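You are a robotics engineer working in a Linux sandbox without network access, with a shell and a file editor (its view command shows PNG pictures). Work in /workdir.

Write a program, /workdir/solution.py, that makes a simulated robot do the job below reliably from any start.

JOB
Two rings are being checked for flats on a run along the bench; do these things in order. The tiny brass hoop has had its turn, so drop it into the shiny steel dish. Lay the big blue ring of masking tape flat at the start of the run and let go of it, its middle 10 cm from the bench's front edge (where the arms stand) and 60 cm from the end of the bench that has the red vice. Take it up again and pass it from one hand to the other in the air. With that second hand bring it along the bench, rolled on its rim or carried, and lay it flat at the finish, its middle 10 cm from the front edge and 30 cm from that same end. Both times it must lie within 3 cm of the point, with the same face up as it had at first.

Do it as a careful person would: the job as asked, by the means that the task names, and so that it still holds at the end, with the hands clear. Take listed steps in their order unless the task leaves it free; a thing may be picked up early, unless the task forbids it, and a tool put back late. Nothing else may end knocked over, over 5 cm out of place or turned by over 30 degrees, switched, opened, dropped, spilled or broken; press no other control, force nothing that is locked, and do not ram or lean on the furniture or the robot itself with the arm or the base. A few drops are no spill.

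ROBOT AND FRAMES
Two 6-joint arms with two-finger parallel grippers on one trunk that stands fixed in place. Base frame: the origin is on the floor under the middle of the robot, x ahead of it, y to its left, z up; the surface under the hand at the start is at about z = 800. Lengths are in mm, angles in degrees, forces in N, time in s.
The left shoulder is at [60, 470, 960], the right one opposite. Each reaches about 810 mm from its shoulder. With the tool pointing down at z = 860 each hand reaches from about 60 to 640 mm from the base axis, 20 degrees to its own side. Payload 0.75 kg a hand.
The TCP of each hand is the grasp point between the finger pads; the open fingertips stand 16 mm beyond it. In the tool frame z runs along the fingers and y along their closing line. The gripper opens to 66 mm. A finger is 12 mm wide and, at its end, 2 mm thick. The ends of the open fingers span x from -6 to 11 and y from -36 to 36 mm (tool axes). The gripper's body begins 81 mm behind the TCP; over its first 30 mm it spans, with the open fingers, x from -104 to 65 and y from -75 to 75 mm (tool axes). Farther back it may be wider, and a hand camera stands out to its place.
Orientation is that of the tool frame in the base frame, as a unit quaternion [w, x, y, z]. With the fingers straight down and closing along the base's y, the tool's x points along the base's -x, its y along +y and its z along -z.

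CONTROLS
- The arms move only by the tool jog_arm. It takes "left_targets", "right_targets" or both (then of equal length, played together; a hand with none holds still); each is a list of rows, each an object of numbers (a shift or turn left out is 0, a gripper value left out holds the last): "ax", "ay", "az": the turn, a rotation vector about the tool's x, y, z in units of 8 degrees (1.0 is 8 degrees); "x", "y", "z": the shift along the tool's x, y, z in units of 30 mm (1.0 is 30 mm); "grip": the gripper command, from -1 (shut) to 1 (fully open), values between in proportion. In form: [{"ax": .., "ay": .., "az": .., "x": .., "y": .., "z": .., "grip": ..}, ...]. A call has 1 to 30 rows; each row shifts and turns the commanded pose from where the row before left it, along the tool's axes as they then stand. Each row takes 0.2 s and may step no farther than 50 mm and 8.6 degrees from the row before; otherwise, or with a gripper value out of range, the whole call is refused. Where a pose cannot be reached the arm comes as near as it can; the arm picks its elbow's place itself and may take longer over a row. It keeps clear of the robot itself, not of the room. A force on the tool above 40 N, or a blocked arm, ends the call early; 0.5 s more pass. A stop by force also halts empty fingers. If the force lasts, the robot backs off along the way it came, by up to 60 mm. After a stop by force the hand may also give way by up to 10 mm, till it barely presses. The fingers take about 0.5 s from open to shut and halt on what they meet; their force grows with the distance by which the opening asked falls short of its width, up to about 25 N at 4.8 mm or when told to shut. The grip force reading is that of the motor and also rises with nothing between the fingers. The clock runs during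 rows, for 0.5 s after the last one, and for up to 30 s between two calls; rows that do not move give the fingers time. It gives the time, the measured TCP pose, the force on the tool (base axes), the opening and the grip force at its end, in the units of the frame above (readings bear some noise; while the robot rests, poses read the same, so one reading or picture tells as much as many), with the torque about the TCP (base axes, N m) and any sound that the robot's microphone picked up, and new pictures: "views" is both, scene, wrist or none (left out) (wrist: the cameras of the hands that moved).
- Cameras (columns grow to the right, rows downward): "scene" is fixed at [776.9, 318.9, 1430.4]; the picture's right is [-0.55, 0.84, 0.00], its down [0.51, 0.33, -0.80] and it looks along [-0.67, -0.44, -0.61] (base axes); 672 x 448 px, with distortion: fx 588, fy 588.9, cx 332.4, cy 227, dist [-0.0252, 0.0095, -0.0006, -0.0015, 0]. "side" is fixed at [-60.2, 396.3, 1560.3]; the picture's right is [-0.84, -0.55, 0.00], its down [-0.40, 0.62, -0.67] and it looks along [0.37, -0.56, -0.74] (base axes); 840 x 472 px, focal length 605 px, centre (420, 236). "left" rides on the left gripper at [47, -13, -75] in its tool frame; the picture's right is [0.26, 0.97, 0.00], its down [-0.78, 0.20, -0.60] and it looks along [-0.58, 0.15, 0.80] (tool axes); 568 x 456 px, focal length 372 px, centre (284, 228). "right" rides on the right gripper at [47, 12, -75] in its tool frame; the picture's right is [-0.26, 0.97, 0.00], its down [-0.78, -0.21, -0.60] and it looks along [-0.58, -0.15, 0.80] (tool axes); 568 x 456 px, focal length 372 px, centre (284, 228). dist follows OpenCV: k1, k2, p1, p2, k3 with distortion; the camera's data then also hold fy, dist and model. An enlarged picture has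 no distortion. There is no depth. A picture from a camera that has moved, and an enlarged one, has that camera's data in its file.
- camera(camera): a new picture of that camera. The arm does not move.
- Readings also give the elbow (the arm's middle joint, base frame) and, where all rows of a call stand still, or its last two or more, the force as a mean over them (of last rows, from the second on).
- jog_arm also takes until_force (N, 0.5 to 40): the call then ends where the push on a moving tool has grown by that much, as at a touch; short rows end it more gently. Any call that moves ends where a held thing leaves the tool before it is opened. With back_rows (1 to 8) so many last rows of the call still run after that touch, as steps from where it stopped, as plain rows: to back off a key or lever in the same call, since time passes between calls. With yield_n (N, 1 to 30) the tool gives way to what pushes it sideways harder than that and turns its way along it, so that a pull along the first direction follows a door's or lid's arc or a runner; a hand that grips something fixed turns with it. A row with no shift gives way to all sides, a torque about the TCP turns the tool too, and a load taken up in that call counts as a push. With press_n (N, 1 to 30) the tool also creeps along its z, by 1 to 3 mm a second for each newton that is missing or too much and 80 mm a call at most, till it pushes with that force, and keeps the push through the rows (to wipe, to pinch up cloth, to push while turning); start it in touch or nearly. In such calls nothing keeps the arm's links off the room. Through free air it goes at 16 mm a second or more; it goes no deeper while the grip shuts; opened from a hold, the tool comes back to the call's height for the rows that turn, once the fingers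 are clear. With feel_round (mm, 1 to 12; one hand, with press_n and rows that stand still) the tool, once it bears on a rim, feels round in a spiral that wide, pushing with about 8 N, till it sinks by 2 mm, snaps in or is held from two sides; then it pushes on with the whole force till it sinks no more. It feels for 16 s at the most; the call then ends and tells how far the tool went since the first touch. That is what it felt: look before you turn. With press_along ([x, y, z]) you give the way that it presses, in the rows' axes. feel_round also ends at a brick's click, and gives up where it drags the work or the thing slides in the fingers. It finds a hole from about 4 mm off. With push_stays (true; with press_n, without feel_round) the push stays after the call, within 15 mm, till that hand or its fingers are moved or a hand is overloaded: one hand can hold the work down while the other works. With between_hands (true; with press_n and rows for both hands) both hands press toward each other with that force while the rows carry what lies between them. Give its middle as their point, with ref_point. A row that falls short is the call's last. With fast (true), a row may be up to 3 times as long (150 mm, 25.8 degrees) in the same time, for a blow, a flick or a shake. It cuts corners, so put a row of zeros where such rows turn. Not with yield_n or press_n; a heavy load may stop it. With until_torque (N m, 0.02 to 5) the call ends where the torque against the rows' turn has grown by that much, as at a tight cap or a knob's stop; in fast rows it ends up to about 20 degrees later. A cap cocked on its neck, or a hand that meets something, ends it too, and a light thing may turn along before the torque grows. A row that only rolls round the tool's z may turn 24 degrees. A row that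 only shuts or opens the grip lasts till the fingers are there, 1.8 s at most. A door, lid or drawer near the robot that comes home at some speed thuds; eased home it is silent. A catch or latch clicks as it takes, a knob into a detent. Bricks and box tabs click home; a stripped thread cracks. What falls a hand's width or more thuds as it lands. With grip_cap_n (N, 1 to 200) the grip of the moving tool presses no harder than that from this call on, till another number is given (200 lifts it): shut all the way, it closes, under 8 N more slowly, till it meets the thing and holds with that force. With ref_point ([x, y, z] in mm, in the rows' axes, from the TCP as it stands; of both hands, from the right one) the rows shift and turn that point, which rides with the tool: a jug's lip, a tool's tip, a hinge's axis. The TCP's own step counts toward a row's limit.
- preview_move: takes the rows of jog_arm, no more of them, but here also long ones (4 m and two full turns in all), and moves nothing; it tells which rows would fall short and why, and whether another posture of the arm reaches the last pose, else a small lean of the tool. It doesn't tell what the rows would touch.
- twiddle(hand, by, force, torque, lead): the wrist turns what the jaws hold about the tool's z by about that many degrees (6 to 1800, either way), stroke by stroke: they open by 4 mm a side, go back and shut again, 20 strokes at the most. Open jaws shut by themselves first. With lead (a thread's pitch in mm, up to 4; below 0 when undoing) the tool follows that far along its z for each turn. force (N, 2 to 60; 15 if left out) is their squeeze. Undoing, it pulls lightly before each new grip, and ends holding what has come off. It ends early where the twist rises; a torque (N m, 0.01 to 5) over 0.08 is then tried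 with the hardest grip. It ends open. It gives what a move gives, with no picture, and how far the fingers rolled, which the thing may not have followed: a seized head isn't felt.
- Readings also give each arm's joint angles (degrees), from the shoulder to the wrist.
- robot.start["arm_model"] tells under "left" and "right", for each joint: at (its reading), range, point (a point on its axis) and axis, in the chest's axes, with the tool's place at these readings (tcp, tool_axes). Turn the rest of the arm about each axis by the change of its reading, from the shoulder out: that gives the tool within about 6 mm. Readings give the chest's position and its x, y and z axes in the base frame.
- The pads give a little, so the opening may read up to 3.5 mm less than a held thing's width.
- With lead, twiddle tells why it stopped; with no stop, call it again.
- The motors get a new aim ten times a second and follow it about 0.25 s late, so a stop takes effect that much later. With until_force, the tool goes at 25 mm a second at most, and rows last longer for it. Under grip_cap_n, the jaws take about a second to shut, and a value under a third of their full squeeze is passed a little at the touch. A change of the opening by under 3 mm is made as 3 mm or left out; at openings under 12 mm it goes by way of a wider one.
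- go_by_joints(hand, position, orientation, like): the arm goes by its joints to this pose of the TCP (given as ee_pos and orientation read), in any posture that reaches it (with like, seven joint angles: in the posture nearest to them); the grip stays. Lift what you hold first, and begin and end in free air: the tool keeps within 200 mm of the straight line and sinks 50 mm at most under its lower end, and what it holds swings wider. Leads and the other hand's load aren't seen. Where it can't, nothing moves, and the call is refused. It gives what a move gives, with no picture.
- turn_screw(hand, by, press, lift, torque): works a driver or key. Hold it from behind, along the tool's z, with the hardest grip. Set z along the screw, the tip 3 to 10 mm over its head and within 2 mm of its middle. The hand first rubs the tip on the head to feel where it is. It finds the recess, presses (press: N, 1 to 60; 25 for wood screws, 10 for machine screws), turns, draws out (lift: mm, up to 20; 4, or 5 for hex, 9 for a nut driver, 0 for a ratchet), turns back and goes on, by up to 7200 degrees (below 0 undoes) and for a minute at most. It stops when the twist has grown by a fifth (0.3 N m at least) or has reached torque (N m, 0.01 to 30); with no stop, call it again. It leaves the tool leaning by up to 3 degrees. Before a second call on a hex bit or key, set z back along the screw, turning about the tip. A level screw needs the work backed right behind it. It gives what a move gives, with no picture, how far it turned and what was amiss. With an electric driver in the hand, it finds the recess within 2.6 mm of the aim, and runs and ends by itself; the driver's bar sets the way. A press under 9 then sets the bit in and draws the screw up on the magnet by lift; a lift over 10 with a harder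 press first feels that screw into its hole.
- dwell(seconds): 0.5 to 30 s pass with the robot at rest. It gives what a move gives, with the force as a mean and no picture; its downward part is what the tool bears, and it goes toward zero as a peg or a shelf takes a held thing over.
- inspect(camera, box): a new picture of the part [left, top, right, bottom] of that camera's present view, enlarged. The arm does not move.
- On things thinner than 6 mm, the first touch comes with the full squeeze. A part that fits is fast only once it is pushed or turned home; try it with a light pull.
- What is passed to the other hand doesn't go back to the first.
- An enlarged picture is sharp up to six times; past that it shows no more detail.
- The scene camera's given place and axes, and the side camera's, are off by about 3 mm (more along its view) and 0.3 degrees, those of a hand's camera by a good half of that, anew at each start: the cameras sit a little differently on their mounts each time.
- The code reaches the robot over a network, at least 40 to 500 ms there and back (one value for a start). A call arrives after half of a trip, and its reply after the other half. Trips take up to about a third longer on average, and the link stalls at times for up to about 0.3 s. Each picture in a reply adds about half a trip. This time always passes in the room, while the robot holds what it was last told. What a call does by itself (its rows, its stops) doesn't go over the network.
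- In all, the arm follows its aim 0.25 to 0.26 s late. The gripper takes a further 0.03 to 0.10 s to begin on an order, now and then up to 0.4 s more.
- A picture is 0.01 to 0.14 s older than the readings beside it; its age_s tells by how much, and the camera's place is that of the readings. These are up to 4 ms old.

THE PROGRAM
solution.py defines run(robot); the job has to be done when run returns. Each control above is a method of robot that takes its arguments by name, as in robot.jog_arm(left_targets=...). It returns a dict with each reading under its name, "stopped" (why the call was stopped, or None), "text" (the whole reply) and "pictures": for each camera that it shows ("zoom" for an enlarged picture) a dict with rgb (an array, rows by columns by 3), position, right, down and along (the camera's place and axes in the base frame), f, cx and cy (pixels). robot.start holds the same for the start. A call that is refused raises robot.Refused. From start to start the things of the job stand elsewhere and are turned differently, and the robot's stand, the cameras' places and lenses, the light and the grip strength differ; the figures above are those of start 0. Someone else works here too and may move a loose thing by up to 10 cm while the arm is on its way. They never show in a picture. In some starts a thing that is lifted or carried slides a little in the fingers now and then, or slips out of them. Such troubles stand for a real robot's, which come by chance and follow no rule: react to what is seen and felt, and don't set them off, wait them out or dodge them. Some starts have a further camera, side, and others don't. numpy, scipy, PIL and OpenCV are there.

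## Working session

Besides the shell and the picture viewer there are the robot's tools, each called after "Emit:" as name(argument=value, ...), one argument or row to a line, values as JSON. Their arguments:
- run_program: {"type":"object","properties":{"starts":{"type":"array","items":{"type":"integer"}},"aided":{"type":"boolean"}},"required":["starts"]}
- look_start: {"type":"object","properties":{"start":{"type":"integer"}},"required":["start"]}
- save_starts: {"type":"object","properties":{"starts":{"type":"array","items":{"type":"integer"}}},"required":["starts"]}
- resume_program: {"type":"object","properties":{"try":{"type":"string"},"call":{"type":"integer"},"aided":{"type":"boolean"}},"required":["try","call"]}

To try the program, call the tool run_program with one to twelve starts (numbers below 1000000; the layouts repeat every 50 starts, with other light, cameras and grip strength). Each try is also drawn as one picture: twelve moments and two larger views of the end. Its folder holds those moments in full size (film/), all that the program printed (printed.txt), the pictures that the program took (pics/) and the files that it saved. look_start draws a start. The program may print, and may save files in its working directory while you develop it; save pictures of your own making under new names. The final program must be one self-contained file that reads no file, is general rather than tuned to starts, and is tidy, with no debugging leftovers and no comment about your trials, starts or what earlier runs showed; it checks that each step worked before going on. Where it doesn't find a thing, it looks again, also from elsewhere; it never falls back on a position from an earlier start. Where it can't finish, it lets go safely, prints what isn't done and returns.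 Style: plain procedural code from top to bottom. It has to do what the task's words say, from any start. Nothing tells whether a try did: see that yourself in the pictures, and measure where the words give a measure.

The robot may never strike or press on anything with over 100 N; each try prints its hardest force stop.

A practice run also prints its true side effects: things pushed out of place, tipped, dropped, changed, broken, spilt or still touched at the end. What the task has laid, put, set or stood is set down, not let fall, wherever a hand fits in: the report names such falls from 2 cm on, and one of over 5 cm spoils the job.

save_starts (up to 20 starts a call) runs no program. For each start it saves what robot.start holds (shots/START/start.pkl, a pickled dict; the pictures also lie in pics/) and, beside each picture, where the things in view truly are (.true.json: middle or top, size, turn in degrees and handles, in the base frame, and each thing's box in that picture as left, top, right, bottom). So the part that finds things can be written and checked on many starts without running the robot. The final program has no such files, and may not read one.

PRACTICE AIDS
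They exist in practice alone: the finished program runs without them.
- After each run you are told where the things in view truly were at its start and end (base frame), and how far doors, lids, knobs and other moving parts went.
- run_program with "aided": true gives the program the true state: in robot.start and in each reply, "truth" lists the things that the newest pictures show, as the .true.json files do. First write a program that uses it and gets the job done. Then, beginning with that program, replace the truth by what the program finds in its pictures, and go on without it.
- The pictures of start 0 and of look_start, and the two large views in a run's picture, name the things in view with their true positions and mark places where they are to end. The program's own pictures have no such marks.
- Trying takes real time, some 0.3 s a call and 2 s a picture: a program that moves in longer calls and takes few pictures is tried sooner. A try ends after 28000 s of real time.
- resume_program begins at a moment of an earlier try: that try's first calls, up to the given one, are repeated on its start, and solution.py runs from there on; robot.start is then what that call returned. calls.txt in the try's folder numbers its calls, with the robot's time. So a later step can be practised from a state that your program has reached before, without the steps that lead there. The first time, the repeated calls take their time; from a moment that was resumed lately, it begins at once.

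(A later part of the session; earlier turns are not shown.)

Emit:
run_program(
  starts=[0,52,3,56,7,108,59,112,14,17,18,69],
  aided=true,
)

```text
start 0: the program ran to its end; ended at 81 s after 36 calls; force stops 0; side effects: none; picture: runs/005_start0/film.png
truly, at the start (base frame, mm): mast hoop middle [294.0, 81.0, 801.0], turned -140.0 degrees; parts dish top [388.0, -31.0, 810.0], turned 2.0 degrees; masking tape middle [380.0, -211.0, 812.0], turned 95.0 degrees; bench front strip top [320.0, -500.0, 800.0], turned -90.0 degrees; steel parts dish middle [388.0, -31.0, 815.0], turned 2.0 degrees; marker cap middle [555.0, -274.0, 807.0], turned 156.0 degrees; pin vice middle [521.0, -359.0, 810.0], turned -22.0 degrees; glue tube cap middle [536.0, -329.0, 810.0], turned -141.0 degrees; steel rule middle [561.0, -280.0, 803.0], turned 151.0 degrees; glue tube middle [548.0, -344.0, 807.0], turned -141.0 degrees; vice knob middle [496.0, 290.0, 830.0], turned to 0.0 degrees (shut 0.0, open 2160.0); flat marker middle [607.0, -297.0, 807.0], turned 156.0 degrees; lime strip middle [606.0, -318.0, 804.0], turned 151.0 degrees; vice jaw middle [563.0, 290.0, 844.0], slid to 0.0 (shut 0.0, open 18.0); paper scrap middle [595.0, -352.0, 804.0], its own corners [[570.0, -340.0, 803.0], [574.0, -387.0, 803.0], [634.0, -362.0, 804.0], [614.0, -331.0, 806.0]], 100% lying open; black bottle cap middle [589.0, -375.0, 807.0], turned -90.0 degrees
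truly, at the end (base frame, mm): mast hoop middle [294.0, 81.0, 801.0], turned -140.0 degrees; parts dish top [388.0, -31.0, 810.0], turned 2.0 degrees; masking tape middle [380.0, -211.0, 812.0], turned 95.0 degrees; bench front strip top [320.0, -500.0, 800.0], turned -90.0 degrees; pin vice middle [521.0, -359.0, 810.0], turned -22.0 degrees; vice jaw middle [563.0, 290.0, 844.0], slid to 0.0 (shut 0.0, open 18.0); glue tube cap middle [536.0, -329.0, 810.0], turned -141.0 degrees; glue tube middle [548.0, -344.0, 807.0], turned -141.0 degrees; marker cap middle [555.0, -274.0, 807.0], turned 156.0 degrees; steel rule middle [561.0, -280.0, 803.0], turned 151.0 degrees; black bottle cap middle [589.0, -375.0, 807.0], turned -90.0 degrees; nail file middle [582.0, -401.0, 805.0], turned -12.0 degrees; paper scrap middle [595.0, -352.0, 804.0], its own corners [[570.0, -340.0, 803.0], [574.0, -387.0, 803.0], [634.0, -362.0, 804.0], [614.0, -331.0, 806.0]], 100% lying open; steel parts dish middle [388.0, -31.0, 815.0], turned 2.0 degrees; lime strip middle [606.0, -318.0, 804.0], turned 151.0 degrees; walnut batten middle [541.0, -513.0, 804.0], turned -129.0 degrees
truly, parts that move: vice knob turns from 0 (shut) to 2160 (open) degrees: 0 at the start, 0 to 0 on the way, 0 at the end; vice jaw slides from 0 (shut) to 18 (open) mm: 0 at the start, 0 to 0 on the way, 0 at the end
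cpu 0 s

start 52: the program ran to its end; ended at 78 s after 36 calls; force stops 0; side effects: none; picture: runs/005_start52/film.png
truly, at the start (base frame, mm): mast hoop middle [236.0, -52.0, 801.0], turned 90.0 degrees; parts dish top [444.0, -9.0, 810.0], turned -170.0 degrees; masking tape middle [397.0, -266.0, 812.0], turned 3.0 degrees; bench front strip top [320.0, -500.0, 800.0], turned -90.0 degrees; steel parts dish middle [444.0, -9.0, 815.0], turned -170.0 degrees; pin vice middle [521.0, -359.0, 810.0], turned -22.0 degrees; glue tube cap middle [536.0, -329.0, 810.0], turned -141.0 degrees; glue tube middle [548.0, -344.0, 807.0], turned -141.0 degrees; marker cap middle [555.0, -273.0, 807.0], turned 156.0 degrees; steel rule middle [561.0, -280.0, 803.0], turned 151.0 degrees; wood chip middle [536.0, -423.0, 804.0], turned -159.0 degrees; black bottle cap middle [589.0, -375.0, 807.0], turned -90.0 degrees; paper scrap middle [595.0, -352.0, 804.0], its own corners [[570.0, -340.0, 803.0], [574.0, -387.0, 803.0], [634.0, -362.0, 804.0], [615.0, -331.0, 806.0]], 100% lying open; nail file middle [582.0, -401.0, 805.0], turned -12.0 degrees; lime strip middle [606.0, -318.0, 804.0], turned 151.0 degrees; flat marker middle [607.0, -297.0, 807.0], turned 156.0 degrees
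truly, at the end (base frame, mm): mast hoop middle [236.0, -52.0, 801.0], turned 90.0 degrees; parts dish top [444.0, -9.0, 810.0], turned -170.0 degrees; masking tape middle [397.0, -266.0, 812.0], turned 3.0 degrees; bench front strip top [320.0, -500.0, 800.0], turned -90.0 degrees; vice knob middle [496.0, 290.0, 830.0], turned to 0.0 degrees (shut 0.0, open 2160.0); pin vice middle [521.0, -359.0, 810.0], turned -22.0 degrees; vice jaw middle [563.0, 290.0, 844.0], slid to 0.0 (shut 0.0, open 18.0); glue tube cap middle [536.0, -329.0, 810.0], turned -141.0 degrees; glue tube middle [548.0, -344.0, 807.0], turned -141.0 degrees; marker cap middle [555.0, -273.0, 807.0], turned 156.0 degrees; steel rule middle [561.0, -280.0, 803.0], turned 151.0 degrees; black bottle cap middle [589.0, -375.0, 807.0], turned -90.0 degrees; nail file middle [582.0, -401.0, 805.0], turned -12.0 degrees; paper scrap middle [595.0, -352.0, 804.0], its own corners [[570.0, -340.0, 803.0], [574.0, -387.0, 803.0], [634.0, -362.0, 804.0], [615.0, -331.0, 806.0]], 100% lying open; lime strip middle [606.0, -318.0, 804.0], turned 151.0 degrees; walnut batten middle [541.0, -513.0, 804.0], turned -129.0 degrees
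truly, parts that move: vice knob turns from 0 (shut) to 2160 (open) degrees: 0 at the start, 0 to 0 on the way, 0 at the end; vice jaw slides from 0 (shut) to 18 (open) mm: 0 at the start, 0 to 0 on the way, 0 at the end
cpu 0 s

start 3: the program ran to its end; ended at 81 s after 36 calls; force stops 0; side effects: none; picture: runs/005_start3/film.png
truly, at the start (base frame, mm): mast hoop middle [299.0, 48.0, 801.0], turned -103.0 degrees; parts dish top [533.0, 69.0, 810.0], turned 63.0 degrees; masking tape middle [496.0, -212.0, 812.0], turned -86.0 degrees; bench front strip top [420.0, -500.0, 800.0], turned -90.0 degrees; steel parts dish middle [533.0, 69.0, 815.0], turned 63.0 degrees; marker cap middle [655.0, -274.0, 807.0], turned 156.0 degrees; pin vice middle [621.0, -359.0, 810.0], turned -22.0 degrees; glue tube cap middle [636.0, -329.0, 810.0], turned -141.0 degrees; steel rule middle [661.0, -280.0, 803.0], turned 151.0 degrees; vice knob middle [596.0, 290.0, 830.0], turned to 0.0 degrees (shut 0.0, open 2160.0); glue tube middle [648.0, -344.0, 807.0], turned -141.0 degrees; flat marker middle [707.0, -297.0, 807.0], turned 156.0 degrees; lime strip middle [706.0, -318.0, 804.0], turned 151.0 degrees; paper scrap middle [695.0, -352.0, 804.0], its own corners [[670.0, -340.0, 803.0], [674.0, -387.0, 803.0], [734.0, -362.0, 804.0], [714.0, -331.0, 806.0]], 100% lying open; black bottle cap middle [689.0, -375.0, 807.0], turned -90.0 degrees; vice jaw middle [663.0, 290.0, 844.0], slid to 0.0 (shut 0.0, open 18.0)
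truly, at the end (base frame, mm): mast hoop middle [299.0, 48.0, 801.0], turned -103.0 degrees; parts dish top [533.0, 69.0, 810.0], turned 63.0 degrees; masking tape middle [496.0, -212.0, 812.0], turned -86.0 degrees; bench front strip top [420.0, -500.0, 800.0], turned -90.0 degrees; pin vice middle [621.0, -359.0, 810.0], turned -22.0 degrees; glue tube cap middle [636.0, -329.0, 810.0], turned -141.0 degrees; steel parts dish middle [533.0, 69.0, 815.0], turned 63.0 degrees; glue tube middle [648.0, -344.0, 807.0], turned -141.0 degrees; marker cap middle [655.0, -274.0, 807.0], turned 156.0 degrees; steel rule middle [661.0, -280.0, 803.0], turned 151.0 degrees
truly, parts that move: vice knob turns from 0 (shut) to 2160 (open) degrees: 0 at the start, 0 to 0 on the way, 0 at the end; vice jaw slides from 0 (shut) to 18 (open) mm: 0 at the start, 0 to 0 on the way, 0 at the end
cpu 0 s

start 56: the program ran to its end; ended at 87 s after 37 calls; force stops 0; side effects: none; picture: runs/005_start56/film.png
truly, at the start (base frame, mm): mast hoop middle [269.0, -14.0, 801.0], turned -58.0 degrees; parts dish top [393.0, -17.0, 810.0], turned 121.0 degrees; masking tape middle [391.0, -242.0, 812.0], turned 174.0 degrees; bench front strip top [320.0, -500.0, 800.0], turned -90.0 degrees; steel parts dish middle [393.0, -17.0, 815.0], turned 121.0 degrees; vice knob middle [496.0, 290.0, 830.0], turned to 0.0 degrees (shut 0.0, open 2160.0); vice jaw middle [563.0, 290.0, 844.0], slid to 0.0 (shut 0.0, open 18.0); pencil middle [625.0, -50.0, 804.0], turned -86.0 degrees; pin vice middle [521.0, -359.0, 810.0], turned -22.0 degrees; glue tube cap middle [536.0, -329.0, 810.0], turned -141.0 degrees; marker cap middle [555.0, -274.0, 807.0],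 turned 156.0 degrees; sanding block middle [720.0, 180.0, 815.0], turned -10.0 degrees; steel rule middle [561.0, -280.0, 803.0], turned 151.0 degrees; glue tube middle [548.0, -344.0, 807.0], turned -141.0 degrees; sanding disc middle [750.0, -20.0, 885.0], turned to 0.0 degrees (shut 0.0, open 360.0)
truly, at the end (base frame, mm): mast hoop middle [269.0, -14.0, 801.0], turned -58.0 degrees; parts dish top [393.0, -17.0, 810.0], turned 121.0 degrees; masking tape middle [391.0, -242.0, 812.0], turned 174.0 degrees; bench front strip top [320.0, -500.0, 800.0], turned -90.0 degrees; vice knob middle [496.0, 290.0, 830.0], turned to 0.0 degrees (shut 0.0, open 2160.0); pin vice middle [521.0, -359.0, 810.0], turned -22.0 degrees; vice jaw middle [563.0, 290.0, 844.0], slid to 0.0 (shut 0.0, open 18.0); glue tube cap middle [536.0, -329.0, 810.0], turned -141.0 degrees; glue tube middle [548.0, -344.0, 807.0], turned -141.0 degrees; marker cap middle [555.0, -274.0, 807.0], turned 156.0 degrees; wood chip middle [536.0, -423.0, 804.0], turned -159.0 degrees; steel rule middle [561.0, -280.0, 803.0], turned 151.0 degrees; wood chip middle [552.0, -418.0, 804.0], turned -57.0 degrees; black bottle cap middle [589.0, -375.0, 807.0], turned -90.0 degrees; nail file middle [582.0, -401.0, 805.0], turned -12.0 degrees; paper scrap middle [595.0, -352.0, 804.0], its own corners [[570.0, -340.0, 803.0], [574.0, -387.0, 803.0], [634.0, -362.0, 804.0], [614.0, -331.0, 806.0]], 100% lying open
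truly, parts that move: vice knob turns from 0 (shut) to 2160 (open) degrees: 0 at the start, 0 to 0 on the way, 0 at the end; vice jaw slides from 0 (shut) to 18 (open) mm: 0 at the start, 0 to 0 on the way, 0 at the end; sanding disc turns from 0 (shut) to 360 (open) degrees: 0 at the start, 0 to 0 on the way, 0 at the end
cpu 0 s

start 7: the program ran to its end; ended at 80 s after 39 calls; force stops 0; side effects: none; picture: runs/005_start7/film.png
truly, at the start (base frame, mm): mast hoop middle [334.0, 123.0, 801.0], turned 127.0 degrees; parts dish top [493.0, 96.0, 810.0], turned 150.0 degrees; masking tape middle [450.0, -140.0, 812.0], turned -90.0 degrees; bench front strip top [370.0, -450.0, 800.0], turned -90.0 degrees; steel parts dish middle [493.0, 96.0, 815.0], turned 150.0 degrees; vice knob middle [546.0, 340.0, 830.0], turned to 0.0 degrees (shut 0.0, open 2160.0); vice jaw middle [613.0, 340.0, 844.0], slid to 0.0 (shut 0.0, open 18.0); marker cap middle [605.0, -224.0, 807.0], turned 156.0 degrees; glue tube cap middle [586.0, -279.0, 810.0], turned -141.0 degrees; pin vice middle [571.0, -309.0, 810.0], turned -22.0 degrees; steel rule middle [611.0, -230.0, 803.0], turned 151.0 degrees
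truly, at the end (base frame, mm): mast hoop middle [334.0, 123.0, 801.0], turned 127.0 degrees; parts dish top [493.0, 96.0, 810.0], turned 150.0 degrees; masking tape middle [450.0, -140.0, 812.0], turned -90.0 degrees; bench front strip top [370.0, -450.0, 800.0], turned -90.0 degrees; vice knob middle [546.0, 340.0, 830.0], turned to 0.0 degrees (shut 0.0, open 2160.0); pin vice middle [571.0, -309.0, 810.0], turned -22.0 degrees; vice jaw middle [613.0, 340.0, 844.0], slid to 0.0 (shut 0.0, open 18.0); glue tube cap middle [586.0, -279.0, 810.0], turned -141.0 degrees; steel parts dish middle [493.0, 96.0, 815.0], turned 150.0 degrees; glue tube middle [598.0, -294.0, 807.0], turned -141.0 degrees; marker cap middle [605.0, -224.0, 807.0], turned 156.0 degrees; walnut batten middle [591.0, -463.0, 804.0], turned -129.0 degrees; steel rule middle [611.0, -230.0, 803.0], turned 151.0 degrees; nail file middle [632.0, -351.0, 805.0], turned -12.0 degrees; black bottle cap middle [639.0, -325.0, 807.0], turned -90.0 degrees; fighting top middle [630.0, -403.0, 805.0], turned -86.0 degrees
truly, parts that move: vice knob turns from 0 (shut) to 2160 (open) degrees: 0 at the start, 0 to 0 on the way, 0 at the end; vice jaw slides from 0 (shut) to 18 (open) mm: 0 at the start, 0 to 0 on the way, 0 at the end
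cpu 1 s

start 108: the program ran to its end; ended at 88 s after 37 calls; force stops 0; side effects: none; picture: runs/005_start108/film.png
truly, at the start (base frame, mm): mast hoop middle [318.0, -78.0, 801.0], turned -123.0 degrees; parts dish top [286.0, 1.0, 810.0], turned 156.0 degrees; masking tape middle [400.0, -190.0, 812.0], turned -90.0 degrees; bench front strip top [320.0, -500.0, 800.0], turned -90.0 degrees; steel parts dish middle [286.0, 1.0, 815.0], turned 156.0 degrees; marker cap middle [555.0, -273.0, 807.0], turned 156.0 degrees; glue tube cap middle [536.0, -329.0, 810.0], turned -141.0 degrees; pin vice middle [521.0, -359.0, 810.0], turned -22.0 degrees; steel rule middle [561.0, -280.0, 803.0], turned 151.0 degrees; glue tube middle [548.0, -344.0, 807.0], turned -141.0 degrees; flat marker middle [607.0, -297.0, 807.0], turned 156.0 degrees; lime strip middle [606.0, -318.0, 804.0], turned 151.0 degrees; paper scrap middle [595.0, -352.0, 804.0], its own corners [[570.0, -340.0, 803.0], [574.0, -387.0, 803.0], [634.0, -362.0, 804.0], [615.0, -331.0, 806.0]], 100% lying open; black bottle cap middle [589.0, -375.0, 807.0], turned -90.0 degrees; narrow lime strip middle [624.0, -335.0, 804.0], turned 151.0 degrees; nail file middle [582.0, -401.0, 805.0], turned -12.0 degrees
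truly, at the end (base frame, mm): mast hoop middle [318.0, -78.0, 801.0], turned -123.0 degrees; parts dish top [286.0, 1.0, 810.0], turned 156.0 degrees; masking tape middle [400.0, -190.0, 812.0], turned -90.0 degrees; bench front strip top [320.0, -500.0, 800.0], turned -90.0 degrees; vice knob middle [496.0, 290.0, 830.0], turned to 0.0 degrees (shut 0.0, open 2160.0); pin vice middle [521.0, -359.0, 810.0], turned -22.0 degrees; glue tube cap middle [536.0, -329.0, 810.0], turned -141.0 degrees; vice jaw middle [563.0, 290.0, 844.0], slid to 0.0 (shut 0.0, open 18.0); glue tube middle [548.0, -344.0, 807.0], turned -141.0 degrees; marker cap middle [555.0, -273.0, 807.0], turned 156.0 degrees; steel rule middle [561.0, -280.0, 803.0], turned 151.0 degrees; black bottle cap middle [589.0, -375.0, 807.0], turned -90.0 degrees; nail file middle [582.0, -401.0, 805.0], turned -12.0 degrees; paper scrap middle [595.0, -352.0, 804.0], its own corners [[570.0, -340.0, 803.0], [574.0, -387.0, 803.0], [634.0, -362.0, 804.0], [615.0, -331.0, 806.0]], 100% lying open; lime strip middle [606.0, -318.0, 804.0], turned 151.0 degrees; walnut batten middle [541.0, -513.0, 804.0], turned -129.0 degrees
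truly, parts that move: vice knob turns from 0 (shut) to 2160 (open) degrees: 0 at the start, 0 to 0 on the way, 0 at the end; vice jaw slides from 0 (shut) to 18 (open) mm: 0 at the start, 0 to 0 on the way, 0 at the end
cpu 1 s

start 59: the program ran to its end; ended at 82 s after 39 calls; force stops 0; side effects: none; picture: runs/005_start59/film.png
truly, at the start (base frame, mm): mast hoop middle [377.0, -74.0, 801.0], turned -73.0 degrees; parts dish top [528.0, -30.0, 810.0], turned -28.0 degrees; masking tape middle [493.0, -187.0, 812.0], turned 100.0 degrees; bench front strip top [420.0, -500.0, 800.0], turned -90.0 degrees; steel parts dish middle [528.0, -30.0, 815.0], turned -28.0 degrees; pin vice middle [621.0, -359.0, 810.0], turned -22.0 degrees; glue tube cap middle [636.0, -329.0, 810.0], turned -141.0 degrees; marker cap middle [655.0, -273.0, 807.0], turned 156.0 degrees; steel rule middle [661.0, -280.0, 803.0], turned 151.0 degrees; glue tube middle [648.0, -344.0, 807.0], turned -141.0 degrees; flat marker middle [707.0, -297.0, 807.0], turned 156.0 degrees; lime strip middle [706.0, -318.0, 804.0], turned 151.0 degrees; paper scrap middle [695.0, -352.0, 804.0], its own corners [[670.0, -340.0, 803.0], [674.0, -387.0, 803.0], [734.0, -362.0, 804.0], [715.0, -331.0, 806.0]], 100% lying open; black bottle cap middle [689.0, -375.0, 807.0], turned -90.0 degrees; nail file middle [682.0, -401.0, 805.0], turned -12.0 degrees; narrow lime strip middle [724.0, -335.0, 804.0], turned 151.0 degrees
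truly, at the end (base frame, mm): mast hoop middle [377.0, -74.0, 801.0], turned -73.0 degrees; parts dish top [528.0, -30.0, 810.0], turned -28.0 degrees; masking tape middle [493.0, -187.0, 812.0], turned 100.0 degrees; bench front strip top [420.0, -500.0, 800.0], turned -90.0 degrees; vice knob middle [596.0, 290.0, 830.0], turned to 0.0 degrees (shut 0.0, open 2160.0); pin vice middle [621.0, -359.0, 810.0], turned -22.0 degrees; glue tube cap middle [636.0, -329.0, 810.0], turned -141.0 degrees; vice jaw middle [663.0, 290.0, 844.0], slid to 0.0 (shut 0.0, open 18.0); glue tube middle [648.0, -344.0, 807.0], turned -141.0 degrees; marker cap middle [655.0, -273.0, 807.0], turned 156.0 degrees; steel rule middle [661.0, -280.0, 803.0], turned 151.0 degrees; steel parts dish middle [528.0, -30.0, 815.0], turned -28.0 degrees; nail file middle [682.0, -401.0, 805.0], turned -12.0 degrees; black bottle cap middle [689.0, -375.0, 807.0], turned -90.0 degrees
truly, parts that move: vice knob turns from 0 (shut) to 2160 (open) degrees: 0 at the start, 0 to 0 on the way, 0 at the end; vice jaw slides from 0 (shut) to 18 (open) mm: 0 at the start, 0 to 0 on the way, 0 at the end
cpu 1 s

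start 112: the program ran to its end; ended at 86 s after 38 calls; force stops 0; side effects: none; picture: runs/005_start112/film.png
truly, at the start (base frame, mm): mast hoop middle [369.0, -104.0, 801.0], turned 112.0 degrees; parts dish top [485.0, 54.0, 810.0], turned 69.0 degrees; masking tape middle [430.0, -211.0, 812.0], turned -8.0 degrees; bench front strip top [370.0, -500.0, 800.0], turned -90.0 degrees; steel parts dish middle [485.0, 54.0, 815.0], turned 69.0 degrees; pin vice middle [571.0, -359.0, 810.0], turned -22.0 degrees; marker cap middle [605.0, -274.0, 807.0], turned 156.0 degrees; glue tube cap middle [586.0, -329.0, 810.0], turned -141.0 degrees; steel rule middle [611.0, -280.0, 803.0], turned 151.0 degrees; glue tube middle [598.0, -344.0, 807.0], turned -141.0 degrees; vice knob middle [546.0, 290.0, 830.0], turned to 0.0 degrees (shut 0.0, open 2160.0); flat marker middle [657.0, -297.0, 807.0], turned 156.0 degrees; lime strip middle [656.0, -318.0, 804.0], turned 151.0 degrees; paper scrap middle [645.0, -352.0, 804.0], its own corners [[620.0, -340.0, 803.0], [624.0, -387.0, 803.0], [684.0, -362.0, 804.0], [664.0, -331.0, 806.0]], 100% lying open; black bottle cap middle [639.0, -375.0, 807.0], turned -90.0 degrees; nail file middle [632.0, -401.0, 805.0], turned -12.0 degrees
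truly, at the end (base frame, mm): mast hoop middle [369.0, -104.0, 801.0], turned 112.0 degrees; parts dish top [485.0, 54.0, 810.0], turned 69.0 degrees; masking tape middle [430.0, -211.0, 812.0], turned -8.0 degrees; bench front strip top [370.0, -500.0, 800.0], turned -90.0 degrees; vice knob middle [546.0, 290.0, 830.0], turned to 0.0 degrees (shut 0.0, open 2160.0); pin vice middle [571.0, -359.0, 810.0], turned -22.0 degrees; glue tube cap middle [586.0, -329.0, 810.0], turned -141.0 degrees; vice jaw middle [613.0, 290.0, 844.0], slid to 0.0 (shut 0.0, open 18.0); glue tube middle [598.0, -344.0, 807.0], turned -141.0 degrees; marker cap middle [605.0, -274.0, 807.0], turned 156.0 degrees; steel rule middle [611.0, -280.0, 803.0], turned 151.0 degrees; steel parts dish middle [485.0, 54.0, 815.0], turned 69.0 degrees; nail file middle [632.0, -401.0, 805.0], turned -12.0 degrees; black bottle cap middle [639.0, -375.0, 807.0], turned -90.0 degrees; walnut batten middle [591.0, -513.0, 804.0], turned -129.0 degrees; paper scrap middle [645.0, -352.0, 804.0], its own corners [[620.0, -340.0, 803.0], [624.0, -387.0, 803.0], [684.0, -362.0, 804.0], [664.0, -331.0, 806.0]], 100% lying open
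truly, parts that move: vice knob turns from 0 (shut) to 2160 (open) degrees: 0 at the start, 0 to 0 on the way, 0 at the end; vice jaw slides from 0 (shut) to 18 (open) mm: 0 at the start, 0 to 0 on the way, 0 at the end
cpu 1 s

start 14: the program ran to its end; ended at 94 s after 39 calls; force stops 0; side effects: none; picture: runs/005_start14/film.png
truly, at the start (base frame, mm): mast hoop middle [356.0, -235.0, 801.0], turned 72.0 degrees; parts dish top [447.0, -85.0, 810.0], turned -130.0 degrees; masking tape middle [483.0, -307.0, 812.0], turned -87.0 degrees; bench front strip top [420.0, -550.0, 800.0], turned -90.0 degrees; steel parts dish middle [447.0, -85.0, 815.0], turned -130.0 degrees
truly, at the end (base frame, mm): mast hoop middle [356.0, -235.0, 801.0], turned 72.0 degrees; parts dish top [447.0, -85.0, 810.0], turned -130.0 degrees; masking tape middle [483.0, -307.0, 812.0], turned -87.0 degrees; bench front strip top [420.0, -550.0, 800.0], turned -90.0 degrees; steel parts dish middle [447.0, -85.0, 815.0], turned -130.0 degrees; vice knob middle [596.0, 240.0, 830.0], turned to 0.0 degrees (shut 0.0, open 2160.0); pin vice middle [621.0, -409.0, 810.0], turned -22.0 degrees; glue tube cap middle [636.0, -379.0, 810.0], turned -141.0 degrees; vice jaw middle [663.0, 240.0, 844.0], slid to 0.0 (shut 0.0, open 18.0); marker cap middle [655.0, -324.0, 807.0], turned 156.0 degrees; glue tube middle [648.0, -394.0, 807.0], turned -141.0 degrees; steel rule middle [661.0, -330.0, 803.0], turned 151.0 degrees; wood chip middle [636.0, -473.0, 804.0], turned -159.0 degrees
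truly, parts that move: vice knob turns from 0 (shut) to 2160 (open) degrees: 0 at the start, 0 to 0 on the way, 0 at the end; vice jaw slides from 0 (shut) to 18 (open) mm: 0 at the start, 0 to 0 on the way, 0 at the end
cpu 1 s

start 17: the program ran to its end; ended at 77 s after 36 calls; force stops 0; side effects: none; picture: runs/005_start17/film.png
truly, at the start (base frame, mm): mast hoop middle [228.0, 32.0, 801.0], turned 63.0 degrees; parts dish top [331.0, -31.0, 810.0], turned -42.0 degrees; masking tape middle [400.0, -190.0, 812.0], turned -90.0 degrees; bench front strip top [320.0, -500.0, 800.0], turned -90.0 degrees; steel parts dish middle [331.0, -31.0, 815.0], turned -42.0 degrees; vice knob middle [496.0, 290.0, 830.0], turned to 0.0 degrees (shut 0.0, open 2160.0); vice jaw middle [563.0, 290.0, 844.0], slid to 0.0 (shut 0.0, open 18.0); marker cap middle [555.0, -273.0, 807.0], turned 156.0 degrees; glue tube cap middle [536.0, -329.0, 810.0], turned -141.0 degrees; steel rule middle [561.0, -280.0, 803.0], turned 151.0 degrees; pin vice middle [521.0, -359.0, 810.0], turned -22.0 degrees
truly, at the end (base frame, mm): mast hoop middle [228.0, 32.0, 801.0], turned 63.0 degrees; parts dish top [331.0, -31.0, 810.0], turned -42.0 degrees; masking tape middle [400.0, -190.0, 812.0], turned -90.0 degrees; bench front strip top [320.0, -500.0, 800.0], turned -90.0 degrees; vice knob middle [496.0, 290.0, 830.0], turned to 0.0 degrees (shut 0.0, open 2160.0); pin vice middle [521.0, -359.0, 810.0], turned -22.0 degrees; vice jaw middle [563.0, 290.0, 844.0], slid to 0.0 (shut 0.0, open 18.0); glue tube cap middle [536.0, -329.0, 810.0], turned -141.0 degrees; glue tube middle [548.0, -344.0, 807.0], turned -141.0 degrees; marker cap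 middle [555.0, -273.0, 807.0], turned 156.0 degrees; steel rule middle [561.0, -280.0, 803.0], turned 151.0 degrees; steel parts dish middle [331.0, -31.0, 815.0], turned -42.0 degrees; black bottle cap middle [589.0, -375.0, 807.0], turned -90.0 degrees; nail file middle [582.0, -401.0, 805.0], turned -12.0 degrees; paper scrap middle [595.0, -352.0, 804.0], its own corners [[570.0, -340.0, 803.0], [574.0, -387.0, 803.0], [634.0, -362.0, 804.0], [615.0, -331.0, 806.0]], 100% lying open; lime strip middle [606.0, -318.0, 804.0], turned 151.0 degrees
truly, parts that move: vice knob turns from 0 (shut) to 2160 (open) degrees: 0 at the start, 0 to 0 on the way, 0 at the end; vice jaw slides from 0 (shut) to 18 (open) mm: 0 at the start, 0 to 0 on the way, 0 at the end
cpu 0 s

start 18: the program ran to its end; ended at 78 s after 35 calls; force stops 0; side effects: none; picture: runs/005_start18/film.png
truly, at the start (base frame, mm): mast hoop middle [337.0, -177.0, 801.0], turned -176.0 degrees; parts dish top [419.0, -46.0, 810.0], turned -17.0 degrees; masking tape middle [435.0, -277.0, 812.0], turned 171.0 degrees; bench front strip top [370.0, -500.0, 800.0], turned -90.0 degrees; steel parts dish middle [419.0, -46.0, 815.0], turned -17.0 degrees; pin vice middle [571.0, -359.0, 810.0], turned -22.0 degrees; glue tube cap middle [586.0, -329.0, 810.0], turned -141.0 degrees; glue tube middle [598.0, -344.0, 807.0], turned -141.0 degrees; marker cap middle [605.0, -273.0, 807.0], turned 156.0 degrees; steel rule middle [611.0, -280.0, 803.0], turned 151.0 degrees; black bottle cap middle [639.0, -375.0, 807.0], turned -90.0 degrees; nail file middle [632.0, -401.0, 805.0], turned -12.0 degrees; paper scrap middle [645.0, -352.0, 804.0], its own corners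 [[620.0, -340.0, 803.0], [624.0, -387.0, 803.0], [684.0, -362.0, 804.0], [665.0, -331.0, 806.0]], 100% lying open; lime strip middle [656.0, -318.0, 804.0], turned 151.0 degrees; flat marker middle [657.0, -297.0, 807.0], turned 156.0 degrees; fighting top middle [631.0, -453.0, 805.0], turned -86.0 degrees
truly, at the end (base frame, mm): mast hoop middle [337.0, -177.0, 801.0], turned -176.0 degrees; parts dish top [419.0, -46.0, 810.0], turned -17.0 degrees; masking tape middle [435.0, -277.0, 812.0], turned 171.0 degrees; bench front strip top [370.0, -500.0, 800.0], turned -90.0 degrees; vice knob middle [546.0, 290.0, 830.0], turned to 0.0 degrees (shut 0.0, open 2160.0); pin vice middle [571.0, -359.0, 810.0], turned -22.0 degrees; vice jaw middle [613.0, 290.0, 844.0], slid to 0.0 (shut 0.0, open 18.0); glue tube cap middle [586.0, -329.0, 810.0], turned -141.0 degrees; steel parts dish middle [419.0, -46.0, 815.0], turned -17.0 degrees; glue tube middle [598.0, -344.0, 807.0], turned -141.0 degrees; marker cap middle [605.0, -273.0, 807.0], turned 156.0 degrees; steel rule middle [611.0, -280.0, 803.0], turned 151.0 degrees; nail file middle [632.0, -401.0, 805.0], turned -12.0 degrees; black bottle cap middle [639.0, -375.0, 807.0], turned -90.0 degrees; paper scrap middle [645.0, -352.0, 804.0], its own corners [[620.0, -340.0, 803.0], [624.0, -387.0, 803.0], [684.0, -362.0, 804.0], [665.0, -331.0, 806.0]], 100% lying open; lime strip middle [656.0, -318.0, 804.0], turned 151.0 degrees
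truly, parts that move: vice knob turns from 0 (shut) to 2160 (open) degrees: 0 at the start, 0 to 0 on the way, 0 at the end; vice jaw slides from 0 (shut) to 18 (open) mm: 0 at the start, 0 to 0 on the way, 0 at the end
cpu 0 s

start 69: the program ran to its end; ended at 80 s after 38 calls; force stops 0; side effects: none; picture: runs/005_start69/film.png
truly, at the start (base frame, mm): mast hoop middle [319.0, -166.0, 801.0], turned 73.0 degrees; parts dish top [333.0, -61.0, 810.0], turned 4.0 degrees; masking tape middle [450.0, -190.0, 812.0], turned -90.0 degrees; bench front strip top [370.0, -500.0, 800.0], turned -90.0 degrees; steel parts dish middle [333.0, -61.0, 815.0], turned 4.0 degrees; pin vice middle [571.0, -359.0, 810.0], turned -22.0 degrees; marker cap middle [605.0, -274.0, 807.0], turned 156.0 degrees; glue tube cap middle [586.0, -329.0, 810.0], turned -141.0 degrees; steel rule middle [611.0, -280.0, 803.0], turned 151.0 degrees; vice knob middle [546.0, 290.0, 830.0], turned to 0.0 degrees (shut 0.0, open 2160.0); glue tube middle [598.0, -344.0, 807.0], turned -141.0 degrees
truly, at the end (base frame, mm): mast hoop middle [319.0, -166.0, 801.0], turned 73.0 degrees; parts dish top [333.0, -61.0, 810.0], turned 4.0 degrees; masking tape middle [450.0, -190.0, 812.0], turned -90.0 degrees; bench front strip top [370.0, -500.0, 800.0], turned -90.0 degrees; vice knob middle [546.0, 290.0, 830.0], turned to 0.0 degrees (shut 0.0, open 2160.0); steel parts dish middle [333.0, -61.0, 815.0], turned 4.0 degrees; pin vice middle [571.0, -359.0, 810.0], turned -22.0 degrees; glue tube cap middle [586.0, -329.0, 810.0], turned -141.0 degrees; vice jaw middle [613.0, 290.0, 844.0], slid to 0.0 (shut 0.0, open 18.0); glue tube middle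 [598.0, -344.0, 807.0], turned -141.0 degrees; wood chip middle [586.0, -423.0, 804.0], turned -159.0 degrees; marker cap middle [605.0, -274.0, 807.0], turned 156.0 degrees; steel rule middle [611.0, -280.0, 803.0], turned 151.0 degrees; wood chip middle [602.0, -418.0, 804.0], turned -57.0 degrees; nail file middle [632.0, -401.0, 805.0], turned -12.0 degrees; black bottle cap middle [639.0, -375.0, 807.0], turned -90.0 degrees
truly, parts that move: vice knob turns from 0 (shut) to 2160 (open) degrees: 0 at the start, 0 to 0 on the way, 0 at the end; vice jaw slides from 0 (shut) to 18 (open) mm: 0 at the start, 0 to 0 on the way, 0 at the end
cpu 1 s
```

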